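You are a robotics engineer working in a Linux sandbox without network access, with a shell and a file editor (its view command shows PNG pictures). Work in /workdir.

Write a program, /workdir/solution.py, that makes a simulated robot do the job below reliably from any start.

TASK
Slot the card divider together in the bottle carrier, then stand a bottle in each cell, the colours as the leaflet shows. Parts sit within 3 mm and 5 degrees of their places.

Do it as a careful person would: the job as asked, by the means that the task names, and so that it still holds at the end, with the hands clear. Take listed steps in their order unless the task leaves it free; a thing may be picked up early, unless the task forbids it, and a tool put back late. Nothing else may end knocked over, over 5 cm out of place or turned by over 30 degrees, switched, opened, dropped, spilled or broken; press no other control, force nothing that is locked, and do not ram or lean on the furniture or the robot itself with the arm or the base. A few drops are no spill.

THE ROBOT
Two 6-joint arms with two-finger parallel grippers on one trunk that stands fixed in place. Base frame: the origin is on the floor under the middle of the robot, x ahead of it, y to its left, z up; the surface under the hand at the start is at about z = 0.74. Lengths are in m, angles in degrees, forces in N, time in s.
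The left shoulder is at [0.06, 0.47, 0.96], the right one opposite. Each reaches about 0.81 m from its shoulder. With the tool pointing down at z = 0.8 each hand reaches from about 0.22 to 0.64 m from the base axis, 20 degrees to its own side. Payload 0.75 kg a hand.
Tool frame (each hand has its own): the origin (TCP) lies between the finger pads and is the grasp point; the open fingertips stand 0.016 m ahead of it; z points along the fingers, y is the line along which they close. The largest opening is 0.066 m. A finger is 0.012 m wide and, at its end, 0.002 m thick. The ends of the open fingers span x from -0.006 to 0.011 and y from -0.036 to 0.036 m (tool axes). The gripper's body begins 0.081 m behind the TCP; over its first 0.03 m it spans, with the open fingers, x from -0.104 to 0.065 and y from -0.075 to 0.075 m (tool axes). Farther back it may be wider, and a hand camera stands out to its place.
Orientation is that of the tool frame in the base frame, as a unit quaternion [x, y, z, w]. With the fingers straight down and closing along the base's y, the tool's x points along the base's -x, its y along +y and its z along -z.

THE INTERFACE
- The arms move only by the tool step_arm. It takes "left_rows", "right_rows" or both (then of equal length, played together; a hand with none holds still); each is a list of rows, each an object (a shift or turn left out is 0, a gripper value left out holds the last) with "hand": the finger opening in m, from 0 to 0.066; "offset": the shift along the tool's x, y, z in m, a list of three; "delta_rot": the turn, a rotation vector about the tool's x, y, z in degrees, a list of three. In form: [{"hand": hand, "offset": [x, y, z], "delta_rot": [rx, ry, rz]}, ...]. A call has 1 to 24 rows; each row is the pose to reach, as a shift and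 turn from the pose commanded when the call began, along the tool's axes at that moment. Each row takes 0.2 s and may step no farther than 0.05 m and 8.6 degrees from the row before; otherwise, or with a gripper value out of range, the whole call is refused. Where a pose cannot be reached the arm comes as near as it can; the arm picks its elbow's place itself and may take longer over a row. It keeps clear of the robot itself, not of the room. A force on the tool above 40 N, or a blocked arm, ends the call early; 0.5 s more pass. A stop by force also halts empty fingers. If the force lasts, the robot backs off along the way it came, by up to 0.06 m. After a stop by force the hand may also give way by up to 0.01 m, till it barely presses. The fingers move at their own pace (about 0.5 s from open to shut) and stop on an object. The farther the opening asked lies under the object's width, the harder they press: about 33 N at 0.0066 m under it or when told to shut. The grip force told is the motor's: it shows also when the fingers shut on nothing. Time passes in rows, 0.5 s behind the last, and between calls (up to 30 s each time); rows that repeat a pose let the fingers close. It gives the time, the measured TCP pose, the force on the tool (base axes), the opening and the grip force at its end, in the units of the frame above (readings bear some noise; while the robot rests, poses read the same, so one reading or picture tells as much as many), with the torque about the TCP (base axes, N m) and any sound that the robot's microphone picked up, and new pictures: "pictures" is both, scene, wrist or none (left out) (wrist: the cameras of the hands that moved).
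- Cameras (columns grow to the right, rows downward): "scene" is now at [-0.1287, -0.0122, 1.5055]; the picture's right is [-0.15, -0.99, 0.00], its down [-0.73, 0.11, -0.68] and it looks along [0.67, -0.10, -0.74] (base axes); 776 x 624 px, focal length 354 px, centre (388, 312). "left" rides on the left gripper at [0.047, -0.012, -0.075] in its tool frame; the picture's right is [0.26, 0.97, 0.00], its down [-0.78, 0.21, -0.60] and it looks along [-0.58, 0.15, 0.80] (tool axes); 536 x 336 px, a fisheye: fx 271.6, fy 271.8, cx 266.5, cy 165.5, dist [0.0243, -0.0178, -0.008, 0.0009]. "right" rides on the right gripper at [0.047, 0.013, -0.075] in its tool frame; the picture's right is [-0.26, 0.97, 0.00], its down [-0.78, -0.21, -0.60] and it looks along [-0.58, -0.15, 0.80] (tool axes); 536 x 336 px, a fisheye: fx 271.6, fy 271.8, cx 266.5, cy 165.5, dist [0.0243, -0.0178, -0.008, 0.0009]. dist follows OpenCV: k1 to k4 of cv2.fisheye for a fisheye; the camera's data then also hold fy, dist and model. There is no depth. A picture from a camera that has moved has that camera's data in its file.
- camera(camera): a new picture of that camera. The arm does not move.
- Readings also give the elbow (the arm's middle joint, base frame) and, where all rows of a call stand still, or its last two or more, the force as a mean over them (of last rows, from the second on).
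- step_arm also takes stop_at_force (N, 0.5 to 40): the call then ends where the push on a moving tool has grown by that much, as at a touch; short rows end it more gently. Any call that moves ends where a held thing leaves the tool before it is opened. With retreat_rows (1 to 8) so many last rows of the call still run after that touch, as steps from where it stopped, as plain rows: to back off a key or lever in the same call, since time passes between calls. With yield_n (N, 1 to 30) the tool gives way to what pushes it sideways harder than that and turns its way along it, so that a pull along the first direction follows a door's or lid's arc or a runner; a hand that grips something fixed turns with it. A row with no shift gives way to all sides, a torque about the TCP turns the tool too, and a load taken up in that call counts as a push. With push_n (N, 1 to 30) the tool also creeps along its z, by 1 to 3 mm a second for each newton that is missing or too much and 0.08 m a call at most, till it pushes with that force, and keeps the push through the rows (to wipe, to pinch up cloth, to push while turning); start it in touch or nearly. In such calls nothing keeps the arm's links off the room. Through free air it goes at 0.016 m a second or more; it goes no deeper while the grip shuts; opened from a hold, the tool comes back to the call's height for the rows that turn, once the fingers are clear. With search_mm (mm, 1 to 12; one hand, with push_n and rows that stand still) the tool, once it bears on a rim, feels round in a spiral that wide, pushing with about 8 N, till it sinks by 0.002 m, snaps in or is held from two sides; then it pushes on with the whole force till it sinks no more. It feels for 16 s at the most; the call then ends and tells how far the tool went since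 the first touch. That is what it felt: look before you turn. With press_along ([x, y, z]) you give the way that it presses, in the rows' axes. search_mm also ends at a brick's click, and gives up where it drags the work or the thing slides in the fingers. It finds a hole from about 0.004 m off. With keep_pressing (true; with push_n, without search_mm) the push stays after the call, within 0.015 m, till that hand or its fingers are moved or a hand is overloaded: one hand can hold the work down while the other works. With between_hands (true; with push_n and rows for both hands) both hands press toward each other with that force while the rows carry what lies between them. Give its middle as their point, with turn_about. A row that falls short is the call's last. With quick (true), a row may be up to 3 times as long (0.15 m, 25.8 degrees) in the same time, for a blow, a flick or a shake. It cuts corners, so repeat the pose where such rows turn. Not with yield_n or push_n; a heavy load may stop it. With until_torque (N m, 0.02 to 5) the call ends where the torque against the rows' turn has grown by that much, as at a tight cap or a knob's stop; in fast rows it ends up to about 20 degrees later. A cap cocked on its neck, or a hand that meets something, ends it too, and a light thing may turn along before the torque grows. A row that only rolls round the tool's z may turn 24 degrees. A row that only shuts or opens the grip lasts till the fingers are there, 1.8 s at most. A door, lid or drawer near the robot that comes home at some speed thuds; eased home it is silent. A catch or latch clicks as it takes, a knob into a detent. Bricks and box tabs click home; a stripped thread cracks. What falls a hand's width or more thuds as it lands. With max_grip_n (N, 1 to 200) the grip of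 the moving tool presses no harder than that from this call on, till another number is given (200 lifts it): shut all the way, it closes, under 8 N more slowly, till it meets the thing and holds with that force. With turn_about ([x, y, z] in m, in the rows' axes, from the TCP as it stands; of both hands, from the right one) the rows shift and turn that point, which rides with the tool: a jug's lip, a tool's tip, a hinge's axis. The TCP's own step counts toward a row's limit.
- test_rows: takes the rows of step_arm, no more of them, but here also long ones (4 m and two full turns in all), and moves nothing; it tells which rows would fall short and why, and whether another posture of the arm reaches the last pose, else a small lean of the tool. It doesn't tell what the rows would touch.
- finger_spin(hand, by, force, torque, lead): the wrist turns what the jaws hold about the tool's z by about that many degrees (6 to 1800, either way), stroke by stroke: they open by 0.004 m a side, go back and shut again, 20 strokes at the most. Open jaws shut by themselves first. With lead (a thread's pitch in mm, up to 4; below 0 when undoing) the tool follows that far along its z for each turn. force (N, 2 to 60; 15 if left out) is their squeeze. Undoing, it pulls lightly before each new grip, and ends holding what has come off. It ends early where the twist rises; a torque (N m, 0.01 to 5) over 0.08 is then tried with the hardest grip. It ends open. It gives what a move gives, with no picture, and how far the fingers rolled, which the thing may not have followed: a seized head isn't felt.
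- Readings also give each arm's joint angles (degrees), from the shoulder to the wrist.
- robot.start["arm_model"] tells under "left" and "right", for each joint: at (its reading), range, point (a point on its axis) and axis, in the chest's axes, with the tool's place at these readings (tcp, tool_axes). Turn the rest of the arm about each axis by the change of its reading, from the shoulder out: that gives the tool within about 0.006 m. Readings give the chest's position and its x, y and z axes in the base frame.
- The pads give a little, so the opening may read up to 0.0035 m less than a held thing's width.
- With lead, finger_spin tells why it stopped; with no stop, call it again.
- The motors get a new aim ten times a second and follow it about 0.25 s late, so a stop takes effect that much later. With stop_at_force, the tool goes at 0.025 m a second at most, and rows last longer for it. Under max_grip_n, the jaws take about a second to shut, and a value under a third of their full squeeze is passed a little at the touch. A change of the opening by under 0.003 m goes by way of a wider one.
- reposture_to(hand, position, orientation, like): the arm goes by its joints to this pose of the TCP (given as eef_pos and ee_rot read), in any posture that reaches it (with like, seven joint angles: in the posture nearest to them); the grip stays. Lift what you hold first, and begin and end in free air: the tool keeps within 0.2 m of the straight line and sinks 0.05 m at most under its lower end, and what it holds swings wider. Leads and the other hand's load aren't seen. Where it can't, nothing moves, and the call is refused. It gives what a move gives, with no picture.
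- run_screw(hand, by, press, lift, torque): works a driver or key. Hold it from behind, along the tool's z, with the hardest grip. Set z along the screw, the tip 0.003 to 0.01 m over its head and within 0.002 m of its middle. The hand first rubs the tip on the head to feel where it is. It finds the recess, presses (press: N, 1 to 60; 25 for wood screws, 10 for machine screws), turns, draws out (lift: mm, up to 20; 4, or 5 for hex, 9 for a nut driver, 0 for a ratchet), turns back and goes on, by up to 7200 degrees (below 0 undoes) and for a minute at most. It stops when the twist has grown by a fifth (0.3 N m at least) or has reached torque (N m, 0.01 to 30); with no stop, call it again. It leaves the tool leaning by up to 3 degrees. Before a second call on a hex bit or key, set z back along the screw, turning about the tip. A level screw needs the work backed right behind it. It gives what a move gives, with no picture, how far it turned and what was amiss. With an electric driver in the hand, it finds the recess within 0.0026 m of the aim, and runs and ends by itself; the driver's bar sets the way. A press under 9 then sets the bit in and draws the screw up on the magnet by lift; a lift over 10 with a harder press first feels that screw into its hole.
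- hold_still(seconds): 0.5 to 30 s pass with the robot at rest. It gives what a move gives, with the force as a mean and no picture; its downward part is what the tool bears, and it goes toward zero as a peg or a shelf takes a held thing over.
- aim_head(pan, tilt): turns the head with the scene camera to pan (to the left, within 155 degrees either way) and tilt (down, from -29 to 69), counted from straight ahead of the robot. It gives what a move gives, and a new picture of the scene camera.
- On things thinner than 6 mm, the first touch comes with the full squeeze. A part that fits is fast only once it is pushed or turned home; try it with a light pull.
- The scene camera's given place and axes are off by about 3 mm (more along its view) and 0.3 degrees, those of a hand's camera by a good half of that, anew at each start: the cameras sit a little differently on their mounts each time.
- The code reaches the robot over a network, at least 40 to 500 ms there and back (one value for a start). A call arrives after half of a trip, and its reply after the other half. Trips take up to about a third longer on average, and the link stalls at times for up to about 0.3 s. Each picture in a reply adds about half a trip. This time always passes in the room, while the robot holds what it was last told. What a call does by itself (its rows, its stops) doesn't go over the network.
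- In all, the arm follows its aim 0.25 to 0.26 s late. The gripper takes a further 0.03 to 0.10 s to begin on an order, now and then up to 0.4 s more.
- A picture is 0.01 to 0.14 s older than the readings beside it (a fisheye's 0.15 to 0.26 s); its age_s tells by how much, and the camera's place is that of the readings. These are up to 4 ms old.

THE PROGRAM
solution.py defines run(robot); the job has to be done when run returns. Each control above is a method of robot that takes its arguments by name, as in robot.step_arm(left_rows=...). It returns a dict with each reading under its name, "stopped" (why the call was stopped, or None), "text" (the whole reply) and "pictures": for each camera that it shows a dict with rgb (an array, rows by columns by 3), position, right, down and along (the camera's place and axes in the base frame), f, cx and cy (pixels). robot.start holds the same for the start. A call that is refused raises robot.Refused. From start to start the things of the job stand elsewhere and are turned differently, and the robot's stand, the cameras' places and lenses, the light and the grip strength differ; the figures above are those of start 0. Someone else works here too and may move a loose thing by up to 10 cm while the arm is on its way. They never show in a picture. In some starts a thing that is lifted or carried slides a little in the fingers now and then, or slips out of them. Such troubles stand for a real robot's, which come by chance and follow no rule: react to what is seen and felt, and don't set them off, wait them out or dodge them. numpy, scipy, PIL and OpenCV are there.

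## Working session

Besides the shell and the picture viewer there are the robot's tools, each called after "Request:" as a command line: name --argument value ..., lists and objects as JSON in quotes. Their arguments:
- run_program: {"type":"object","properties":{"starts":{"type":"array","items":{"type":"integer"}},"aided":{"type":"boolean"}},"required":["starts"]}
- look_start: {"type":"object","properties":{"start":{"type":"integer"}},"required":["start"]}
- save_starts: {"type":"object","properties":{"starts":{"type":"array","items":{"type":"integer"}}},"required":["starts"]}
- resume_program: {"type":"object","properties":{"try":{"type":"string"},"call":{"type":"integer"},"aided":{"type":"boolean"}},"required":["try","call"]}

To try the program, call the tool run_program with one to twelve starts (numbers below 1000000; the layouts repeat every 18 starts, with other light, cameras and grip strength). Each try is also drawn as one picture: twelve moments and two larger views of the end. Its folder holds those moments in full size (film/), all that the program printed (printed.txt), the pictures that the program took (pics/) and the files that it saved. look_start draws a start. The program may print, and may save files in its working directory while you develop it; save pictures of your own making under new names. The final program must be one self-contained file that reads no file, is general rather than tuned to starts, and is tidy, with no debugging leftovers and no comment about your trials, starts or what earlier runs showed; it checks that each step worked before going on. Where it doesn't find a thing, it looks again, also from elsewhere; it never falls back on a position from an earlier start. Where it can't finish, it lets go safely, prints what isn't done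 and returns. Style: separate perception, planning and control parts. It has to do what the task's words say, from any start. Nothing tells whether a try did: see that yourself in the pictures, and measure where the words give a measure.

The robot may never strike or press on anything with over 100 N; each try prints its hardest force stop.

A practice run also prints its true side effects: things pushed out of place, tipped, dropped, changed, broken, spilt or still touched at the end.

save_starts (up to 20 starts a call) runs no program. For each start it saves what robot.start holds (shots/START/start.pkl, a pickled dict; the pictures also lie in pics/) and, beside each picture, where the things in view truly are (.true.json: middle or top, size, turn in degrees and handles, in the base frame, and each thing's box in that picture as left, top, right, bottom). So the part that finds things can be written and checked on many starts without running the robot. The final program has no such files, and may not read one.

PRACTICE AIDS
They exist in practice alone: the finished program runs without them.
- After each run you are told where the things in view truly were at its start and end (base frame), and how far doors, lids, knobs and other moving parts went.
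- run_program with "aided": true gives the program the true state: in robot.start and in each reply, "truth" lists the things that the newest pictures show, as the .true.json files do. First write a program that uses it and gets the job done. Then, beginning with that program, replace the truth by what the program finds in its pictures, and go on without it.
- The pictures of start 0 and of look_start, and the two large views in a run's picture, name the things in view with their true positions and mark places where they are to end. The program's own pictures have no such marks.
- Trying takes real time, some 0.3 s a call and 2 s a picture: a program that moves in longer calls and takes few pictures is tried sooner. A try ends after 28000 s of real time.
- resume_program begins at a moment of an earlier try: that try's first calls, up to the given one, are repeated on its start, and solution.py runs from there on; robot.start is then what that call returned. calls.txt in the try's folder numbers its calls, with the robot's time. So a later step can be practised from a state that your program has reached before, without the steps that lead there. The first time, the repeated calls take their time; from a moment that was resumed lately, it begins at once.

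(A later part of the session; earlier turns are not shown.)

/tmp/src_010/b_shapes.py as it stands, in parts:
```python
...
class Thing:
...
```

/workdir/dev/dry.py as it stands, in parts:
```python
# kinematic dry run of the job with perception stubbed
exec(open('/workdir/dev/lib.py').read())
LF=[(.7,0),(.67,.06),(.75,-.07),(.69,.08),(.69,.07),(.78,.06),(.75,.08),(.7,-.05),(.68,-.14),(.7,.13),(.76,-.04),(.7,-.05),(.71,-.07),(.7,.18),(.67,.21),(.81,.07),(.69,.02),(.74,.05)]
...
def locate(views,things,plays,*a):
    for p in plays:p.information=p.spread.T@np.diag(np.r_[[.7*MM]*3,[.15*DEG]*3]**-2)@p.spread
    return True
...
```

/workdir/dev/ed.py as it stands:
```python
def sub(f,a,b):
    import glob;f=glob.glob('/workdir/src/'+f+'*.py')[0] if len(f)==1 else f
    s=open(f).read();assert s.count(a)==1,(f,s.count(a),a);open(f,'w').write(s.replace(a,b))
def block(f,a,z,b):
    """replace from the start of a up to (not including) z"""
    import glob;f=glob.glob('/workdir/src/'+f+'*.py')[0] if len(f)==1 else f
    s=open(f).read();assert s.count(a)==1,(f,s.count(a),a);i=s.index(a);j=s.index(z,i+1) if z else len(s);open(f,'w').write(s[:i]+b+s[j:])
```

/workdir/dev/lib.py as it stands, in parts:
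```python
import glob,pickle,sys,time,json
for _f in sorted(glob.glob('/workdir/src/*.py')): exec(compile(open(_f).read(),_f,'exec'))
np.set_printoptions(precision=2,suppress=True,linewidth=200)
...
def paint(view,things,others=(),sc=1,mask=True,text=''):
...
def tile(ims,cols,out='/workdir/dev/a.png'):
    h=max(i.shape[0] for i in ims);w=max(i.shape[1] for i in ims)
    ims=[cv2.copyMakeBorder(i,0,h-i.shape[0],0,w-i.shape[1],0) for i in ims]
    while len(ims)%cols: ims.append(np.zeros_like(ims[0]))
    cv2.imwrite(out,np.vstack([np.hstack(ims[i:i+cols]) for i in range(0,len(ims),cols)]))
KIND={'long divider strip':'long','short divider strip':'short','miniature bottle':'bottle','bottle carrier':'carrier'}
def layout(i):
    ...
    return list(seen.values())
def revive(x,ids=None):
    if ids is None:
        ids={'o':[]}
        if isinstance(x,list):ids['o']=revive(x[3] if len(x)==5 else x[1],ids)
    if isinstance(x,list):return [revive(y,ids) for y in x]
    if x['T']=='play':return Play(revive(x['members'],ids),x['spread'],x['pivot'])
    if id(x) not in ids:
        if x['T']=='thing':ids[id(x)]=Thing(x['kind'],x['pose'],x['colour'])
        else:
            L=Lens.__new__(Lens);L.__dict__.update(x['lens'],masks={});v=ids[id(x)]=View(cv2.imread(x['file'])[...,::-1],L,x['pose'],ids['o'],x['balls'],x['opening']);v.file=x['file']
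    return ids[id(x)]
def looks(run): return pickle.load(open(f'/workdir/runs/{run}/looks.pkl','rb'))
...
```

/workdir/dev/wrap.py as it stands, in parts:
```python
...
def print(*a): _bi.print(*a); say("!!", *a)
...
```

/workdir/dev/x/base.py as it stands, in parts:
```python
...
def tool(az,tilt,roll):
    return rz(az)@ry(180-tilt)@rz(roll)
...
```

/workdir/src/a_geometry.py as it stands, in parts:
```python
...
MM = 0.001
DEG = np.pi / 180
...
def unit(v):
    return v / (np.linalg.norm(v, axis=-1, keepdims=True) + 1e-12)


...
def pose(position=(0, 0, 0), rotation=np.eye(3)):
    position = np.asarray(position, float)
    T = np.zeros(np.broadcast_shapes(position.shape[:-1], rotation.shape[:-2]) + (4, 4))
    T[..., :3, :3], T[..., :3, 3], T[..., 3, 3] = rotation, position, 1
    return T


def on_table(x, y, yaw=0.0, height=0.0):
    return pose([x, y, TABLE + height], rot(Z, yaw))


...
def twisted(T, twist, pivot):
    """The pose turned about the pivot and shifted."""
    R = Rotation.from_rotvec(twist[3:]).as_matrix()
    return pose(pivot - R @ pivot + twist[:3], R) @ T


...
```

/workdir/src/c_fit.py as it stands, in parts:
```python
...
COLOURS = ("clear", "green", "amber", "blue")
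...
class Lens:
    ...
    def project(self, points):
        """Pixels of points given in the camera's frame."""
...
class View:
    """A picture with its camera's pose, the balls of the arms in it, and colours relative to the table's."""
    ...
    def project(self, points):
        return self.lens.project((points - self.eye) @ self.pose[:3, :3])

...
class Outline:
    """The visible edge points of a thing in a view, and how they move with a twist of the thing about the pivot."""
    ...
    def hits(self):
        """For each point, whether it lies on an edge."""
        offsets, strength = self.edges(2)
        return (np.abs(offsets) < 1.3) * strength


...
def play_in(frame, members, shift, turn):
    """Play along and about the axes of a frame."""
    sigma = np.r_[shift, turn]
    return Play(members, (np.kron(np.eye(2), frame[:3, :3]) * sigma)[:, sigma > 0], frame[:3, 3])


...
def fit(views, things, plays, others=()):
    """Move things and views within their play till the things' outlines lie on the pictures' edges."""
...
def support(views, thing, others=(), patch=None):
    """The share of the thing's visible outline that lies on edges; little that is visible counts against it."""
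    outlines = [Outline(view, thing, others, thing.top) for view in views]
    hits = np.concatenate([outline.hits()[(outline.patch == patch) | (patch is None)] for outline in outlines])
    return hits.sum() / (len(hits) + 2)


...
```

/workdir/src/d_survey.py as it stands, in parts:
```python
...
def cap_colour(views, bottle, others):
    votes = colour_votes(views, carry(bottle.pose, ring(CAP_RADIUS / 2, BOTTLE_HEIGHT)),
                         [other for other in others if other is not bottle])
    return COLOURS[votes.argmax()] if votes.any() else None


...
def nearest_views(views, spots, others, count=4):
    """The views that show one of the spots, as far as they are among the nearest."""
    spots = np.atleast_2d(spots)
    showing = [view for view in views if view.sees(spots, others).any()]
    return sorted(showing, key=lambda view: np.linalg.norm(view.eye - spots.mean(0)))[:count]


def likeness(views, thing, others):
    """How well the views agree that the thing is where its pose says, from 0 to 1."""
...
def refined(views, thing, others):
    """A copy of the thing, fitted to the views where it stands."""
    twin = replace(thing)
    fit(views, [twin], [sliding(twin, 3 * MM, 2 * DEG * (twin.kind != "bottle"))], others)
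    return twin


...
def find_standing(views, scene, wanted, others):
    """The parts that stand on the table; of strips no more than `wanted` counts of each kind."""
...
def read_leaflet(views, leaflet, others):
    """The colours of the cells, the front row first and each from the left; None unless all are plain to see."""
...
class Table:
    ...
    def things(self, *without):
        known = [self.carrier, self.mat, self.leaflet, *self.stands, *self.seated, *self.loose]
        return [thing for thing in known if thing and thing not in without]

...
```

View /workdir/dev/a.png

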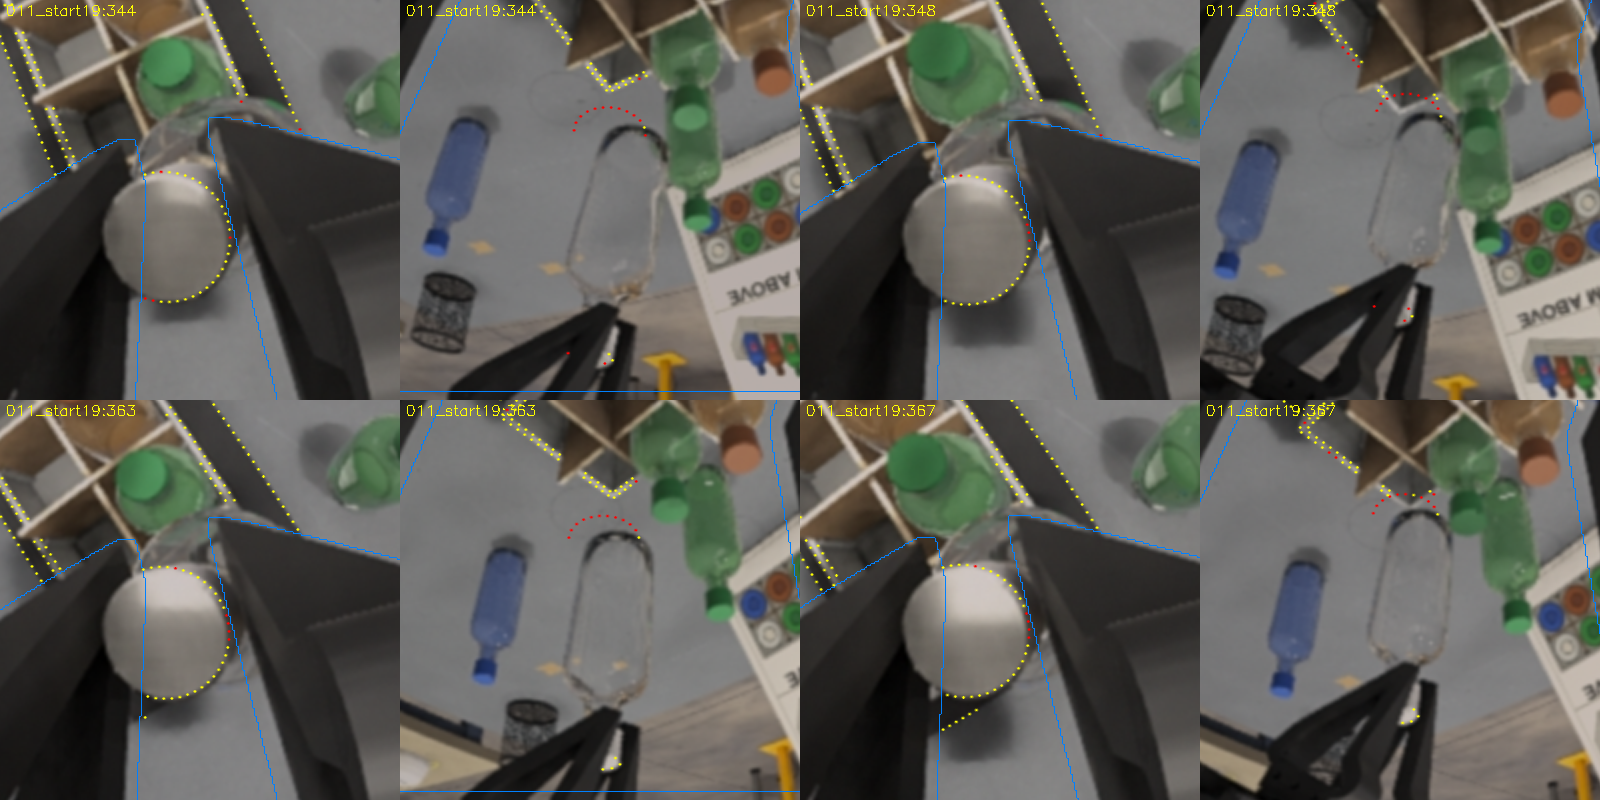

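```bash
cd /workdir/dev; export OMP_NUM_THREADS=1; cat > f5.py <<'E'
from lib import *
for n in (344,348,363,367):
    e=[e for e in looks('011_start19') if e['n']==n and e['what']=='look'][-1];views,things,plays,others,sought=revive(e['after'])
    b=things[0];lp=plays[-1];tool=pose(lp.pivot,unit(lp.spread[:3,:3].T).T);oo=[o for o in others if o is not b];car=things[1]
    x=min([x for x in e['truth'] if x['name']=='miniature bottle'],key=lambda x:np.linalg.norm(b.top-x['centre']))
    c=[x for x in e['truth'] if x['name']=='bottle carrier'][0];off=np.r_[car.pose[:2,3]-c['centre'][:2],0]
    ax=unit(b.top-off-x['centre']);print(n,x if n==344 else '','tilt toward tool y %.1f'%(np.arcsin(ax@tool[:3,1])/DEG),'in plane %.1f'%(np.arcsin(ax@np.cross(tool[:3,1],Z))/DEG))
    for a in np.arange(-15,16,3)*DEG:
        s=replace(b,pose=twisted(b.pose,np.r_[0,0,0,a*tool[:3,1]],b.top))
        fit(views,[s],[play_in(tool,[s],np.array([2,1,2])*MM,np.array([.7,1.2,.7])*DEG)],oo)
        h=np.concatenate([(o:=Outline(v,s,oo,s.top)).hits()[o.patch==1] for v in views]);print('  %d: %d %.1f'%(round(a/DEG),len(h),h.sum()),end='')
    print()
E
python3 f5.py; grep -h "lean [0-9.]*/[3-9]" ../runs/011_*/trace.txt | grep bottle | cut -c1-100 | head -20; grep -c SWIVEL ../runs/011_*/trace.txt
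```

```text
344 {'name': 'miniature bottle', 'centre': [0.5, -0.077, 0.941], 'size': [0.044, 0.044, 0.138], 'yaw': -88.0, 'tilt': 9, 'foot_top_z': [0.869, 1.014]} tilt toward tool y -7.6 in plane 4.7
  -15: 12 0.0  -12: 13 0.0  -9: 13 1.3  -6: 12 2.0  -3: 12 1.2  0: 13 1.0  3: 12 0.0  6: 13 0.0  9: 10 0.0  12: 7 0.0  15: 11 0.0
348  tilt toward tool y -7.7 in plane 3.8
  -15: 11 0.0  -12: 12 0.0  -9: 11 0.0  -6: 11 0.7  -3: 12 2.3  0: 11 1.5  3: 10 0.9  6: 7 1.3  9: 5 0.0  12: 5 0.0  15: 4 0.7
363  tilt toward tool y -6.8 in plane -1.4
  -15: 11 1.0  -12: 12 1.0  -9: 12 1.0  -6: 13 2.0  -3: 12 1.1  0: 12 1.0  3: 12 0.0  6: 12 0.0  9: 9 0.0  12: 9 0.0  15: 8 0.1
367  tilt toward tool y -6.7 in plane -0.1
  -15: 11 0.0  -12: 11 1.0  -9: 11 0.0  -6: 12 2.0  -3: 12 0.0  0: 11 2.0  3: 10 1.0  6: 7 1.0  9: 6 2.0  12: 6 2.4  15: 4 0.5
[370 666s]   look True clear bottle [0.65, 0.25] err[-1.1  1.6  0.1] lean 0.8/3 | carrier [0.83, 0.8
[374 669s]   look True clear bottle [0.81, 0.5] err[-0.6  2.8 -0.1] lean 0.7/3 | carrier [0.93, 0.86
[509 894s]   look True clear bottle [0.86, 0.12] err[-3.2 -0.8 -0.7] lean 1.4/3 | carrier [0.96, 0.9
[513 898s]   look True clear bottle [0.89, 0.27] err[-3.7 -0.4 -1. ] lean 1.3/3 | carrier [0.96, 0.9
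[344 575s]   look True clear bottle [0.82, 0.16] err[-9.7 -3.4 -1.1] lean 0.5/9 | carrier [0.97, 0.9
[348 578s]   look True clear bottle [0.82, 0.14] err[-9.5 -2.1 -1.7] lean 0.8/9 | carrier [0.98, 0.9
[363 612s]   look True clear bottle [0.79, 0.28] err[-7.6  2.9 -0.5] lean 1.3/6 | carrier [0.98, 0.9
[367 615s]   look True clear bottle [0.79, 0.35] err[-7.7  2.3 -0.6] lean 0.5/7 | carrier [0.98, 0.9
[381 640s]   look True clear bottle [0.78, 0.17] err[-8.1  0.6 -0.3] lean 1.2/6 | carrier [0.98, 0.9
[385 644s]   look True clear bottle [0.78, 0.25] err[-8.7 -0.3 -0.3] lean 0.7/7 | carrier [0.98, 0.9
[397 670s]   look True clear bottle [0.93] err[-5.4  1.2 -1.1] lean 0.3/4 moved [-0.  0.  0. -0.  0.
[350 650s]   look True blue bottle [0.72, 0.71] err[1.8 1.1 0.7] lean 0.7/3 | carrier [0.98, 0.97] t
[420 770s]   look True green bottle [0.54, 0.65] err[-0.5  0.2  0. ] lean 1.4/3 | carrier [0.33, 0.9
../runs/011_start14/trace.txt:0
../runs/011_start15/trace.txt:0
../runs/011_start16/trace.txt:0
../runs/011_start17/trace.txt:0
../runs/011_start18/trace.txt:0
../runs/011_start19/trace.txt:0
../runs/011_start21/trace.txt:0
../runs/011_start22/trace.txt:0
../runs/011_start23/trace.txt:0
../runs/011_start24/trace.txt:0
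```

```bash
cd /workdir/dev; export OMP_NUM_THREADS=1; cat > sf.py <<'E'
"""sf.py scale cols run:n ...: full views of stored looks (refitted unless AFTER=1)"""
from lib import *
import os
sc=float(sys.argv[1]);ims=[]
for a in sys.argv[3:]:
    run,n=a.split(':');e=[e for e in looks(run) if e['n']==int(n) and e['what']=='look'][0];views,things,plays,others,sought=revive(e['after' if os.environ.get('AFTER') else 'args'])
    ok=e['ok'] if os.environ.get('AFTER') else locate(views,things,plays,others,sought)
    print(a,ok,[(t.name,[round(float(support([v],t,others)),2) for v in views]) for t in things])
    ims+=[paint(v,things,others,sc,text=a) for v in views]
tile(ims,int(sys.argv[2]))
E
AFTER=1 python3 sf.py 1 3 011_start14:11 011_start14:15 011_start14:18 011_start14:29 011_start14:62 011_start14:93 011_start14:96 011_start14:100 011_start14:131
```

```text
011_start14:11 True [('carrier', [0.99]), ('mat', [0.98])]
011_start14:15 True [('carrier', [0.59]), ('mat', [0.97])]
011_start14:18 False [('carrier', [0.14]), ('mat', [0.29])]
011_start14:29 True [('carrier', [0.55]), ('mat', [0.84])]
011_start14:62 True [('carrier', [0.52]), ('mat', [0.98])]
011_start14:93 True [('carrier', [0.23]), ('mat', [0.83])]
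011_start14:96 True [('carrier', [0.53]), ('mat', [0.93])]
011_start14:100 True [('carrier', [0.8]), ('mat', [0.88])]
011_start14:131 True [('carrier', [0.3]), ('mat', [0.95])]
```

View /workdir/dev/a.png

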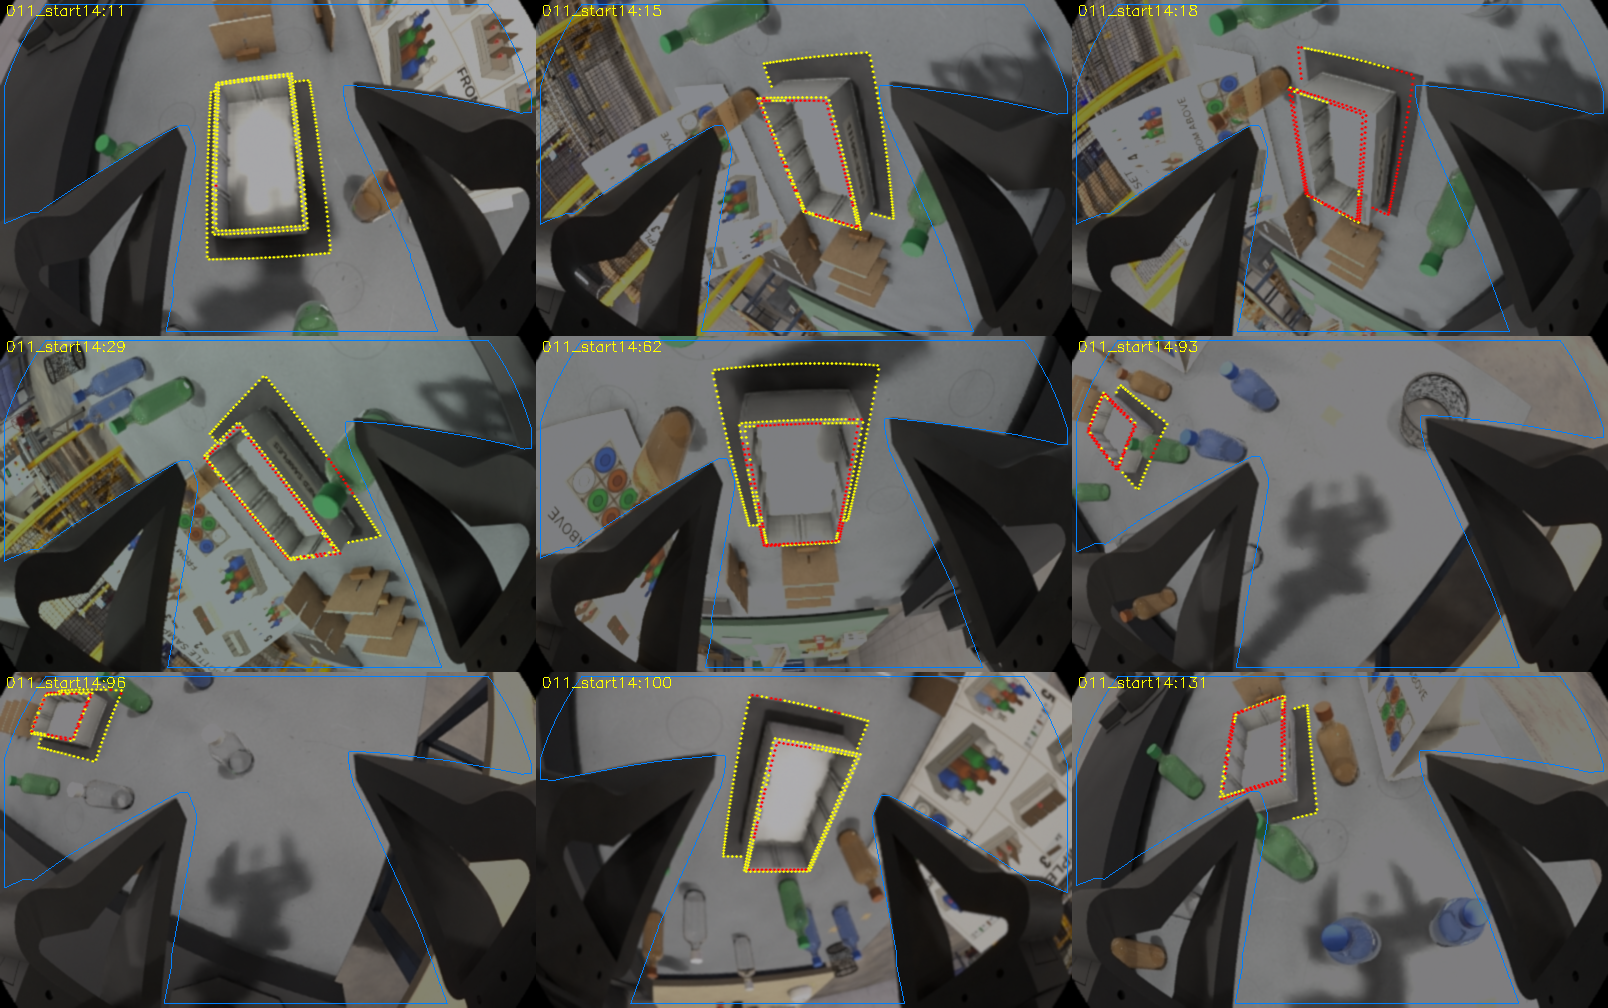

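```bash
cd /workdir/dev; export OMP_NUM_THREADS=1; python3 - <<'E'
from lib import *
ims=[]
for n in (11,15,62,93,96,100):
    e=[e for e in looks('011_start14') if e['n']==n and e['what']=='look'][0];ims.append(cv2.imread(e['args'][0][0]['file']))
tile(ims,3)
import os
for r in sorted(glob.glob('/workdir/runs/01[01]*')):
    out=[]
    for cam in ('left','right','scene'):
        F=sorted(glob.glob(r+f'/pics/*{cam}.png'))[:14];s=[(cv2.imread(f).max(2)>=250).mean() for f in F];m=[cv2.imread(f).mean() for f in F];out.append('%s sat %.2f/%.2f mean %.0f'%(cam,np.mean(s),max(s),np.mean(m)))
    print(r[-11:],*out)
E
```

```text
/010_start0 left sat 0.01/0.04 mean 107 right sat 0.05/0.11 mean 117 scene sat 0.00/0.00 mean 100
010_start10 left sat 0.02/0.08 mean 126 right sat 0.01/0.06 mean 118 scene sat 0.02/0.02 mean 115
010_start11 left sat 0.04/0.14 mean 118 right sat 0.04/0.09 mean 122 scene sat 0.01/0.01 mean 106
010_start12 left sat 0.01/0.04 mean 107 right sat 0.00/0.00 mean 83 scene sat 0.00/0.00 mean 91
/010_start4 left sat 0.17/0.40 mean 148 right sat 0.03/0.08 mean 126 scene sat 0.01/0.01 mean 114
/010_start5 left sat 0.00/0.02 mean 111 right sat 0.03/0.09 mean 118 scene sat 0.00/0.00 mean 99
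/010_start6 left sat 0.02/0.07 mean 112 right sat 0.01/0.05 mean 103 scene sat 0.00/0.00 mean 84
/010_start7 left sat 0.02/0.16 mean 109 right sat 0.01/0.06 mean 105 scene sat 0.00/0.00 mean 99
/010_start8 left sat 0.07/0.14 mean 137 right sat 0.05/0.12 mean 127 scene sat 0.00/0.00 mean 117
/010_start9 left sat 0.00/0.00 mean 101 right sat 0.08/0.24 mean 129 scene sat 0.07/0.07 mean 128
011_start14 left sat 0.05/0.13 mean 129 right sat 0.12/0.37 mean 146 scene sat 0.04/0.04 mean 131
011_start15 left sat 0.00/0.01 mean 99 right sat 0.00/0.02 mean 99 scene sat 0.00/0.00 mean 84
011_start16 left sat 0.00/0.03 mean 110 right sat 0.01/0.05 mean 115 scene sat 0.03/0.03 mean 129
011_start17 left sat 0.00/0.01 mean 107 right sat 0.06/0.13 mean 126 scene sat 0.00/0.00 mean 94
011_start18 left sat 0.00/0.03 mean 101 right sat 0.03/0.11 mean 105 scene sat 0.00/0.00 mean 92
011_start19 left sat 0.02/0.05 mean 112 right sat 0.00/0.00 mean 85 scene sat 0.01/0.01 mean 112
011_start21 left sat 0.03/0.10 mean 119 right sat 0.03/0.06 mean 117 scene sat 0.00/0.01 mean 101
011_start22 left sat 0.01/0.09 mean 115 right sat 0.00/0.00 mean 106 scene sat 0.01/0.01 mean 117
011_start23 left sat 0.02/0.04 mean 118 right sat 0.01/0.05 mean 106 scene sat 0.00/0.00 mean 94
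011_start24 left sat 0.01/0.04 mean 105 right sat 0.00/0.00 mean 100 scene sat 0.00/0.00 mean 103
```

View /workdir/dev/a.png

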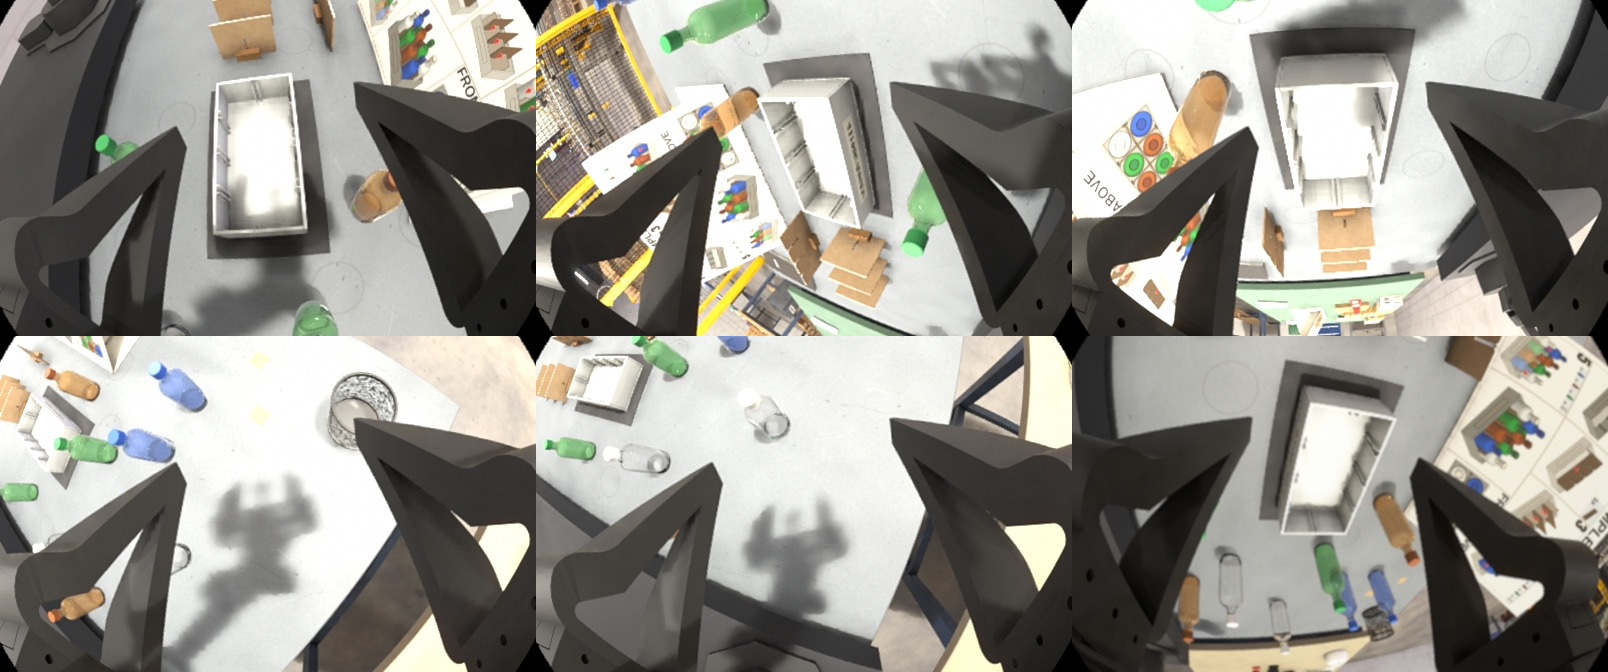

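```bash
cd /workdir/dev; export OMP_NUM_THREADS=1; python3 - <<'E'
from lib import *
for r,cam in (('011_start14','right'),('011_start14','left'),('011_start14','scene'),('010_start4','left'),('010_start9','right'),('011_start17','right')):
    F=sorted(glob.glob(f'/workdir/runs/{r}/pics/*{cam}.png'))[:44]
    print(r,cam,*['%s:%.0f/%.0f'%(f.split('/')[-1][:3],cv2.imread(f).mean(),100*(cv2.imread(f).min(2)>=248).mean()) for f in F])
E
cat ../runs/011_start14/pics/$(ls ../runs/011_start14/pics | grep right.json | sed -n 3p) | head -c 900
```

```text
011_start14 right 000:169/33 013:124/6 018:149/7 022:157/10 032:142/7 035:149/9 039:146/6 042:144/7 046:145/6 049:144/7 053:145/6 056:145/7 060:136/5 063:145/7 075:157/19 078:140/12 082:173/14 085:171/12 089:175/17 092:171/12 096:175/17 099:163/9 103:149/8 108:161/6 112:167/20 115:153/1 153:140/2 157:164/16 160:145/1 163:151/2 181:152/12 185:160/4 188:169/27 191:156/8
011_start14 left 000:137/5 120:123/1 125:130/1 129:126/0 132:128/3 136:121/2 139:120/2 143:138/5 147:123/0 168:126/1 171:155/8 175:120/0 196:127/0 199:136/1 202:128/0
011_start14 scene 000:130/1 007:131/2 008:131/2 027:131/2 028:131/2 070:131/2 071:131/2
010_start4 left 000:147/5 051:129/7 056:134/4 060:142/8 064:175/21 067:138/3 072:140/8 075:138/2 079:151/6 084:172/18 106:145/2 109:155/3 113:155/14 133:147/4 138:151/4 141:157/12 168:136/2 171:155/2 175:144/5 178:151/1 182:156/3 192:141/7 198:148/8 213:145/7 219:142/6
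010_start9 right 000:146/1 011:125/4 015:142/6 019:131/5 023:112/2 027:139/3 030:129/2 036:162/15 039:128/0 043:125/0 099:116/4 108:120/5 115:124/5 119:103/1 122:92/0 130:134/5 137:114/2 156:103/0 163:112/3 170:109/2 177:119/4 197:107/1 203:118/4 211:115/4 217:111/3 236:118/2 244:112/1 252:115/2 258:121/3 261:149/2 264:126/0 275:143/6 282:136/3 291:139/3 303:136/5 309:133/0 312:136/0 321:119/4 330:125/4 342:120/4 364:133/5 370:135/5 379:116/3 386:123/4
011_start17 right 000:132/4 012:128/4 017:123/1 021:135/7 025:129/2 029:134/2 032:118/2 036:148/9 040:139/1 044:114/0 098:116/3 105:112/1 112:125/5 158:116/2 164:111/1 170:117/3 177:105/0 196:106/0 200:101/0 206:103/0 212:113/1 218:111/2 238:114/0 244:118/2 250:106/0 256:117/1 261:108/0 264:107/1 280:109/0 283:131/5 286:130/0 290:120/0 306:134/0 309:119/0 323:109/0 326:149/9 329:137/1 333:129/0 350:121/2 353:116/2 363:130/5 368:127/3 376:123/1 383:125/1
{"position": [0.2526, -0.1158, 0.9972], "right": [-0.7967, 0.3962, -0.4562], "down": [-0.0315, 0.7267, 0.6862], "along": [0.6035, 0.561, -0.5666], "f": 271.6, "cx": 266.5, "cy": 165.5, "fy": 271.8, "dist": [0.0243, -0.0178, -0.008, 0.0009], "model": "fisheye", "age_s": 0.227}
```

```bash
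cd /workdir/dev; export OMP_NUM_THREADS=1; cat s1.py; grep -A14 PARTS ../runs/011_start14/trace.txt | grep -v mv | cut -c1-120 | head -48; python3 s1.py 011_start14 | cut -c1-200 | head -60
```

```text
"""s1.py RUN...: redo the stored surveys; lists misses and false finds"""
from lib import *
import os
V=os.environ.get('V')
for run in sys.argv[1:]:
  for e in looks(run):
    if e['what']!='parts' or (os.environ.get('N') and e['n']!=int(os.environ['N'])):continue
    views,others,scene=revive(e['args']);truth={}
    for t in e['truth']:
        if t['name'] in KIND and 'carr' not in t['name'] and t['foot_top_z'][0]<.742:truth[tuple(np.round(t['centre'],2))]=t
    t0=time.time();found=find_standing(views,scene,Counter(long=1,short=3),others);out=[];left=dict(truth)
    for p in found:
        k=[k for k,t in truth.items() if KIND[t['name']]==p.kind and np.linalg.norm(p.pose[:2,3]-t['centre'][:2])<.018]
        for x in k:left.pop(x,0)
        out.append('%s%s %.2f'%('' if k else 'FALSE%s '%p.pose[:2,3],p.colour or p.kind,likeness([scene],refined([scene],p,others),others)))
    print(run,e['n'],len(views),'%.0fs'%(time.time()-t0),*out,'MISSED' if left else '',*[(t['name'],t['centre']) for t in left.values()],sep=', ')
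    if V:
        x,y,z=map(float,V.split(','));ims=[]
        for v in nearest_views(views,np.array([x,y,z]),others,7)+[scene]:
            im=paint(v,found,others,2);c=(v.project(np.array([x,y,z]))*2).astype(int);a=np.clip(c[0]-150,0,im.shape[1]-300);b=np.clip(c[1]-150,0,im.shape[0]-300);ims.append(im[b:b+300,a:a+300])
        tile(ims,4)
[123 197s] PARTS 7.1s 20
[123 197s]     long strip [597.7 382.1] 0.74 err[-0.9  0.7 -0.5] lean 0.0/0
[123 197s]     short strip [456.3 301.2] 0.8 err[-2.3 -0.2 -0.5] lean 0.0/0
[123 197s]     short strip [456.2 371.6] 0.75 err[-2.5  0.2 -0.5] lean 0.0/0
[123 197s]     short strip [456.3 441.7] 0.75 err[-2.4  0.3 -0.5] lean 0.0/0
[123 197s]     blue bottle [ 589.8 -217.6] 0.72 err[-1.9  0.  -0.5] lean 0.0/0
[123 197s]     blue bottle [ 690.6 -219.3] 0.55 err[-2.1  0.3 -0.5] lean 0.0/0
[123 197s]     amber bottle [ 254.9 -219.9] 0.62 err[ 0.2  1.7 -0.5] lean 0.0/0
[123 197s]     amber bottle [604.7  26. ] 0.52 err[-1.   0.6 -0.5] lean 0.0/0
[123 197s]     green bottle [ 525.7 -107.7] 0.89 err[-1.9 -0.1 -0.5] lean 0.0/0
[123 197s]     green bottle [313.1  90. ] 0.76 err[-1.6 -0.4 -0.5] lean 0.0/0
[123 197s]     clear bottle [ 344.5 -140.8] 0.78 err[-1.2  1.8 -0.5] lean 0.0/0
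[128 218s]   look True carrier [0.76]  | mat [0.96]  moved [ 1.5 -1.2  0.  -0.2 -0.1 -0.1] [-1.1 -0.2  0.   0.   0.  -0.
--
[147 248s] PARTS 8.3s 27
[147 248s]     short strip [456.2 441.9] 0.88 err[-2.8 -0.  -0.5] lean 0.0/0
[147 248s]     short strip [456.3 371.6] 0.69 err[-2.7 -0.2 -0.5] lean 0.0/0
[147 248s]     short strip [456.3 301.2] 0.8 err[-2.6 -0.7 -0.5] lean 0.0/0
[147 248s]     long strip [597.8 382. ] 0.74 err[-1.2  0.1 -0.5] lean 0.0/0
[147 248s]     blue bottle [ 590.  -217.6] 0.67 err[-2.  -0.5 -0.5] lean 0.0/0
[147 248s]     amber bottle [ 254.6 -220. ] 0.6 err[-0.4  1.1 -0.5] lean 0.0/0
[147 248s]     amber bottle [604.6  25.9] 0.54 err[-1.4  0.  -0.5] lean 0.0/0
[147 248s]     green bottle [ 525.7 -107.7] 0.89 err[-2.2 -0.5 -0.5] lean 0.0/0
[147 248s]     green bottle [313.1  90. ] 0.77 err[-1.9 -0.9 -0.5] lean 0.0/0
[147 248s]     clear bottle [ 344.3 -142.7] 0.59 err[-1.6 -0.5 -0.5] lean 0.0/0
[152 271s]   look True carrier [0.67]  | mat [0.96]  moved [ 1.1  0.2  0.9 -0.  -0.1 -0. ] [-1.6 -0.8  0.   0.   0.  -0.
--
[171 301s] PARTS 11.3s 34
[171 301s]     short strip [456.5 441.8] 0.91 err[-2.1  0.6 -0.5] lean 0.0/0
[171 301s]     long strip [597.6 382.2] 0.75 err[-1.1  1.  -0.5] lean 0.0/0
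[171 301s]     short strip [456.3 301.4] 0.82 err[-2.4  0.2 -0.5] lean 0.0/0
[171 301s]     short strip [456.1 371.7] 0.71 err[-2.6  0.4 -0.5] lean 0.0/0
[171 301s]     blue bottle [ 590.3 -217.6] 0.71 err[-1.3  0.1 -0.5] lean 0.0/0
[171 301s]     blue bottle [ 690.3 -219.7] 0.6 err[-2.3  0.1 -0.5] lean 0.0/0
[171 301s]     green bottle [ 525.8 -107.9] 0.77 err[-1.9 -0.1 -0.5] lean 0.0/0
[171 301s]     green bottle [313.1  90. ] 0.77 err[-1.6 -0.3 -0.5] lean 0.0/0
[171 301s]     clear bottle [ 344.3 -142.7] 0.54 err[-1.4  0.1 -0.5] lean 0.0/0
[171 301s] !! Trouble: no part found for the back cell 2, front cell 3, front cell 1.
[175 321s] !! Not done: nothing sits in the long grooves, middle slot, right slot, left slot, back cell 2, back cell 3, 
[175 321s] END cpu 45.645382242
011_start14, 123, 20, 7s, long 0.71, short 0.77, short 0.80, short 0.79, blue 0.67, blue 0.60, amber 0.71, amber 0.75, green 0.72, green 0.68, clear 0.88, MISSED, ('miniature bottle', [0.451, -0.34, 0
011_start14, 147, 27, 10s, short 0.84, short 0.85, long 0.73, short 0.82, blue 0.67, amber 0.71, amber 0.75, green 0.72, green 0.68, clear 0.88, MISSED, ('miniature bottle', [0.451, -0.34, 0.809]), ('
011_start14, 171, 34, 10s, short 0.84, long 0.73, short 0.82, short 0.85, blue 0.67, blue 0.60, green 0.72, green 0.68, clear 0.88, MISSED, ('miniature bottle', [0.451, -0.34, 0.809]), ('miniature bot
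```

```bash
cd /workdir/dev; export OMP_NUM_THREADS=1; cat > s6.py <<'E'
"""s6.py run n colour:x,y ...: crops of the nearest views of a supposed bottle"""
from lib import *
run,n=sys.argv[1:3];e=[e for e in looks(run) if e['what']=='parts' and e['n']==int(n)][0];views,others,scene=revive(e['args']);ims=[]
for a in sys.argv[3:]:
    c,p=a.split(':');b=Thing('bottle',on_table(*map(float,p.split(','))),c);near=nearest_views(views,b.top,others);b=refined(near,b,others)
    print(a,likeness(near,b,others),[(cap_colour([v],b,others),round(support([v],b,others,0),2),round(support([v],b,others,1),2)) for v in near+[scene]])
    for v in nearest_views(views,b.top,others,6)+[scene]:
        im=paint(v,[b],others,2);c=(v.project((b.top+b.pose[:3,3])/2)*2).astype(int);x=np.clip(c[0]-110,0,im.shape[1]-220);y=np.clip(c[1]-110,0,im.shape[0]-220);ims.append(im[y:y+220,x:x+220])
    while len(ims)%7:ims.append(ims[0]*0)
tile(ims,7)
E
python3 s6.py 011_start14 171 amber:.6047,.026 amber:.2546,-.22 clear:.458,-.339 blue:.6903,-.2197 clear:.3443,-.1427 | sed 's/np.float64//g'
```

```text
amber:.6047,.026 0.0 [('amber', np.float32(0.48), np.float32(0.63)), ('clear', np.float32(0.35), np.float32(0.49)), ('clear', np.float32(0.56), np.float32(0.48)), ('amber', np.float32(0.15), np.float32(0.67)), ('amber', np.float32(0.83), np.float32(0.67))]
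amber:.2546,-.22 0.0 [('clear', np.float32(0.16), np.float32(0.43)), ('amber', np.float32(0.69), np.float32(0.4)), ('clear', np.float32(0.53), np.float32(0.47)), ('amber', np.float32(0.57), np.float32(0.5)), ('amber', np.float32(0.83), np.float32(0.58))]
clear:.458,-.339 0.29782552 [('clear', np.float32(0.03), np.float32(0.0)), ('clear', np.float32(0.1), np.float32(0.0)), ('clear', np.float32(0.07), np.float32(0.78)), ('clear', np.float32(0.27), np.float32(0.44)), ('clear', np.float32(0.75), np.float32(0.43))]
blue:.6903,-.2197 0.6114526 [('clear', np.float32(0.69), np.float32(0.43)), ('clear', np.float32(0.67), np.float32(0.62)), ('blue', np.float32(0.67), np.float32(0.48)), ('blue', np.float32(0.5), np.float32(0.47)), ('blue', np.float32(0.67), np.float32(0.5))]
clear:.3443,-.1427 0.5285069 [('clear', np.float32(0.53), np.float32(0.0)), ('clear', np.float32(0.41), np.float32(0.0)), ('clear', np.float32(0.34), np.float32(0.5)), ('clear', np.float32(0.49), np.float32(0.33)), ('clear', np.float32(0.83), np.float32(0.71))]
```

View /workdir/dev/a.png

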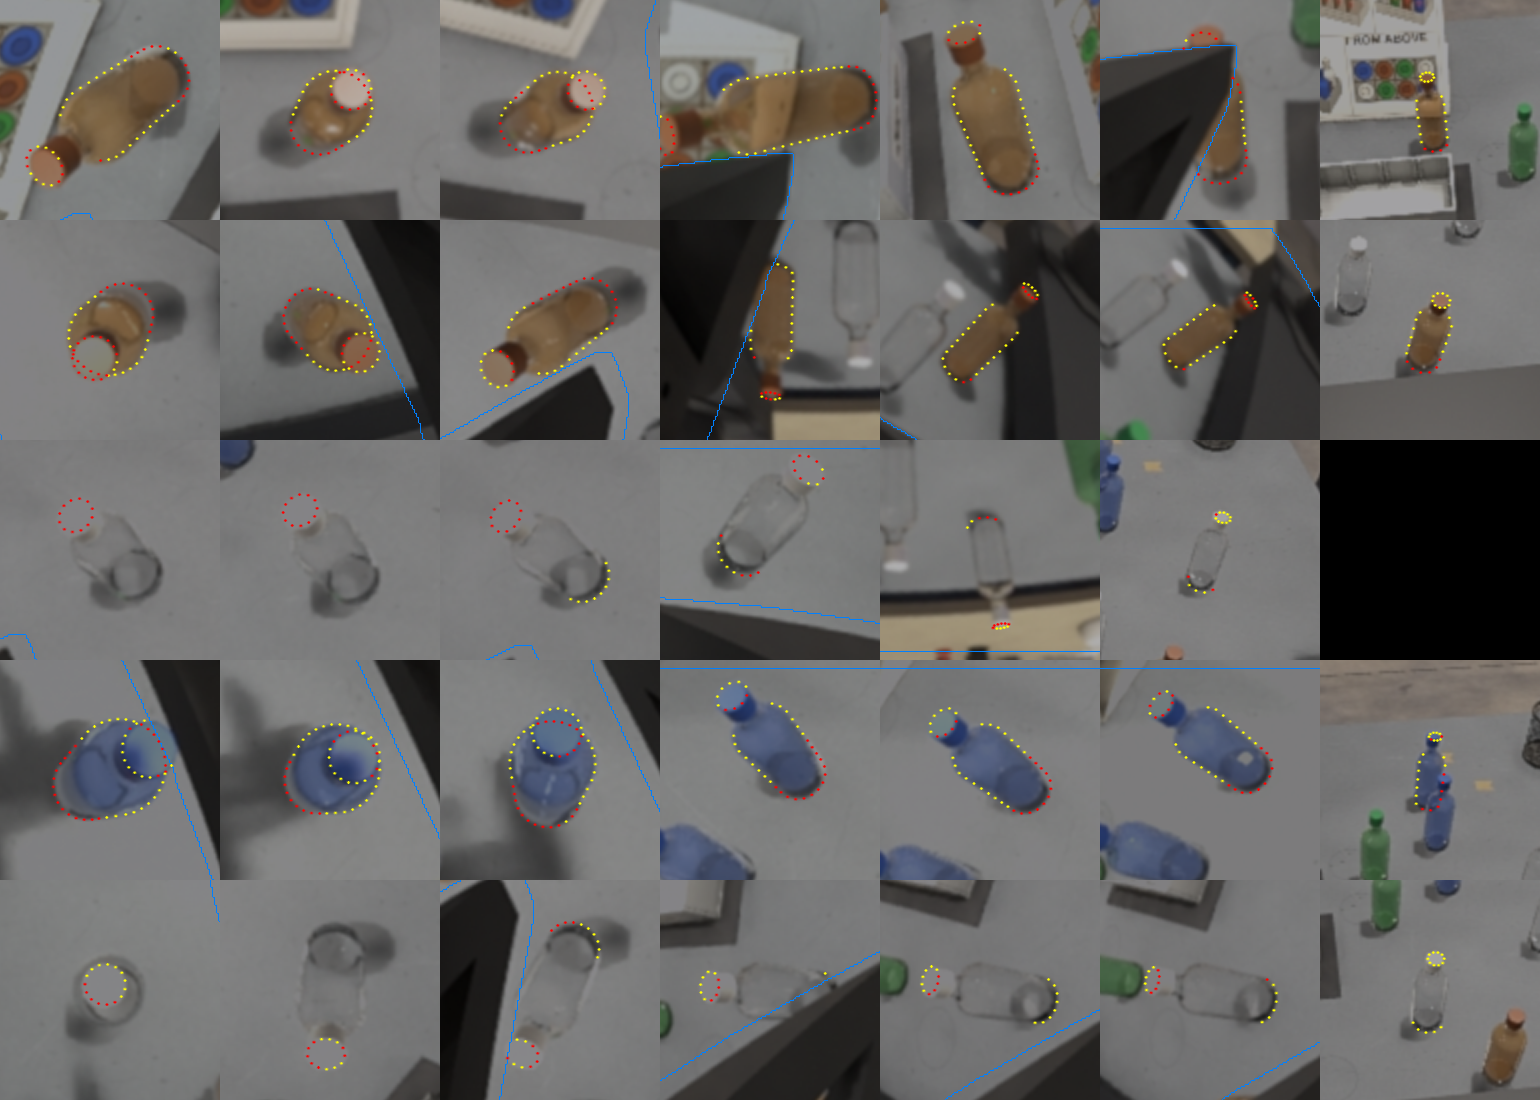

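```bash
cd /workdir/dev; export OMP_NUM_THREADS=1; rm -rf /tmp/src_011; cp -r ../src /tmp/src_011; python3 - <<'E'
from ed import *
sub('/workdir/dev/lib.py',"View(cv2.imread(x['file'])[...,::-1],L","View(spoil(cv2.imread(x['file'])[...,::-1],x['file']),L")
sub('/workdir/dev/lib.py',"def revive(","""import os
GAIN=float(os.environ.get('GAIN',1))
def spoil(im,f):
    if GAIN==1:return im
    g=GAIN**(.5 if 'scene' in f else 1)
    return np.clip(im*g+np.random.default_rng(0).normal(0,2.5*(GAIN<1),im.shape),0,255).astype(np.uint8)
def revive(""")
sub('/workdir/dev/lib.py',"sorted(glob.glob('/workdir/src/*.py'))","sorted(glob.glob(__import__('os').environ.get('SRC','/workdir/src')+'/*.py'))")
E
cat > s7.py <<'E'
"""s7.py: all first surveys, in parallel; misses, false finds, colour counts, least rating"""
from lib import *
from multiprocessing import Pool
cv2.setNumThreads(1)
def one(run):
    e=[e for e in looks(run) if e['what']=='parts'][0]
    views,others,scene=revive(e['args']);truth={}
    for t in e['truth']:
        if t['name'] in KIND and 'carr' not in t['name'] and t['foot_top_z'][0]<.742:truth[tuple(np.round(t['centre'],2))]=t
    found=find_standing(views,scene,Counter(long=1,short=3),others);out=[];left=dict(truth);good=[]
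    for p in found:
        k=[k for k,t in truth.items() if KIND[t['name']]==p.kind and np.linalg.norm(p.pose[:2,3]-t['centre'][:2])<.018]
        for x in k:left.pop(x,0)
        if not k:out.append('FALSE %s %s'%(p.name,p.pose[:2,3]))
        else:good.append(p)
    c=Counter(p.colour for p in good if p.colour)
    if set(c.values())!={2}:out.append(dict(c))
    lf=[t for t in others if t.kind=='leaflet'][0];L=read_leaflet(views,lf,[o for o in others if o is not lf]+found)
    if L!=list(COLOURS+COLOURS[::-1]):out.append(f'LEAFLET {L}')
    sc=[support([v],others[0],others) for v in views[:5]]
    return run[:3]+run[9:],'cal %.2f'%min(sc),*out,*['MISSED %s %s'%(t['name'][:5],t['centre'][:2]) for t in left.values()]
if __name__=='__main__':
    with Pool(2) as p:
        R=[r.split('/')[-2] for r in sorted(glob.glob('/workdir/runs/%s/looks.pkl'%os.environ.get('R','01*')))]
        for r in p.imap(one,R):print(*r,end=' | ' if len(r)==2 else '\n',flush=True)
E
time GAIN=1.3 R='011*' python3 s7.py
```

```text
01114 cal 0.13 {'amber': 1} LEAFLET None MISSED short [0.45, 0.44] MISSED minia [0.337, -0.144] MISSED minia [0.451, -0.34] MISSED minia [0.306, 0.089] MISSED minia [0.519, -0.109] MISSED minia [0.597, 0.024] MISSED minia [0.684, -0.221] MISSED minia [0.583, -0.219]
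01115 cal 0.83 {'blue': 2, 'amber': 2, 'green': 1, 'clear': 2} MISSED minia [0.354, -0.246]
01116 cal 0.61 {'blue': 1, 'amber': 2, 'green': 1, 'clear': 2} MISSED minia [0.452, -0.551] MISSED minia [0.237, -0.274]
01117 cal 0.34 {'blue': 2, 'amber': 1, 'green': 2, 'clear': 1} MISSED minia [0.624, -0.476] MISSED minia [0.598, -0.314]
01118 cal 0.76 | 01119 cal 0.85 | 01121 cal 0.49 | 01122 cal 0.86 {'blue': 1, 'amber': 1, 'green': 2, 'clear': 2} MISSED minia [0.212, -0.419] MISSED minia [0.591, -0.222]
01123 cal 0.80 | 01124 cal 0.85 | 
real	0m52.663s
user	1m40.319s
sys	0m2.479s
```

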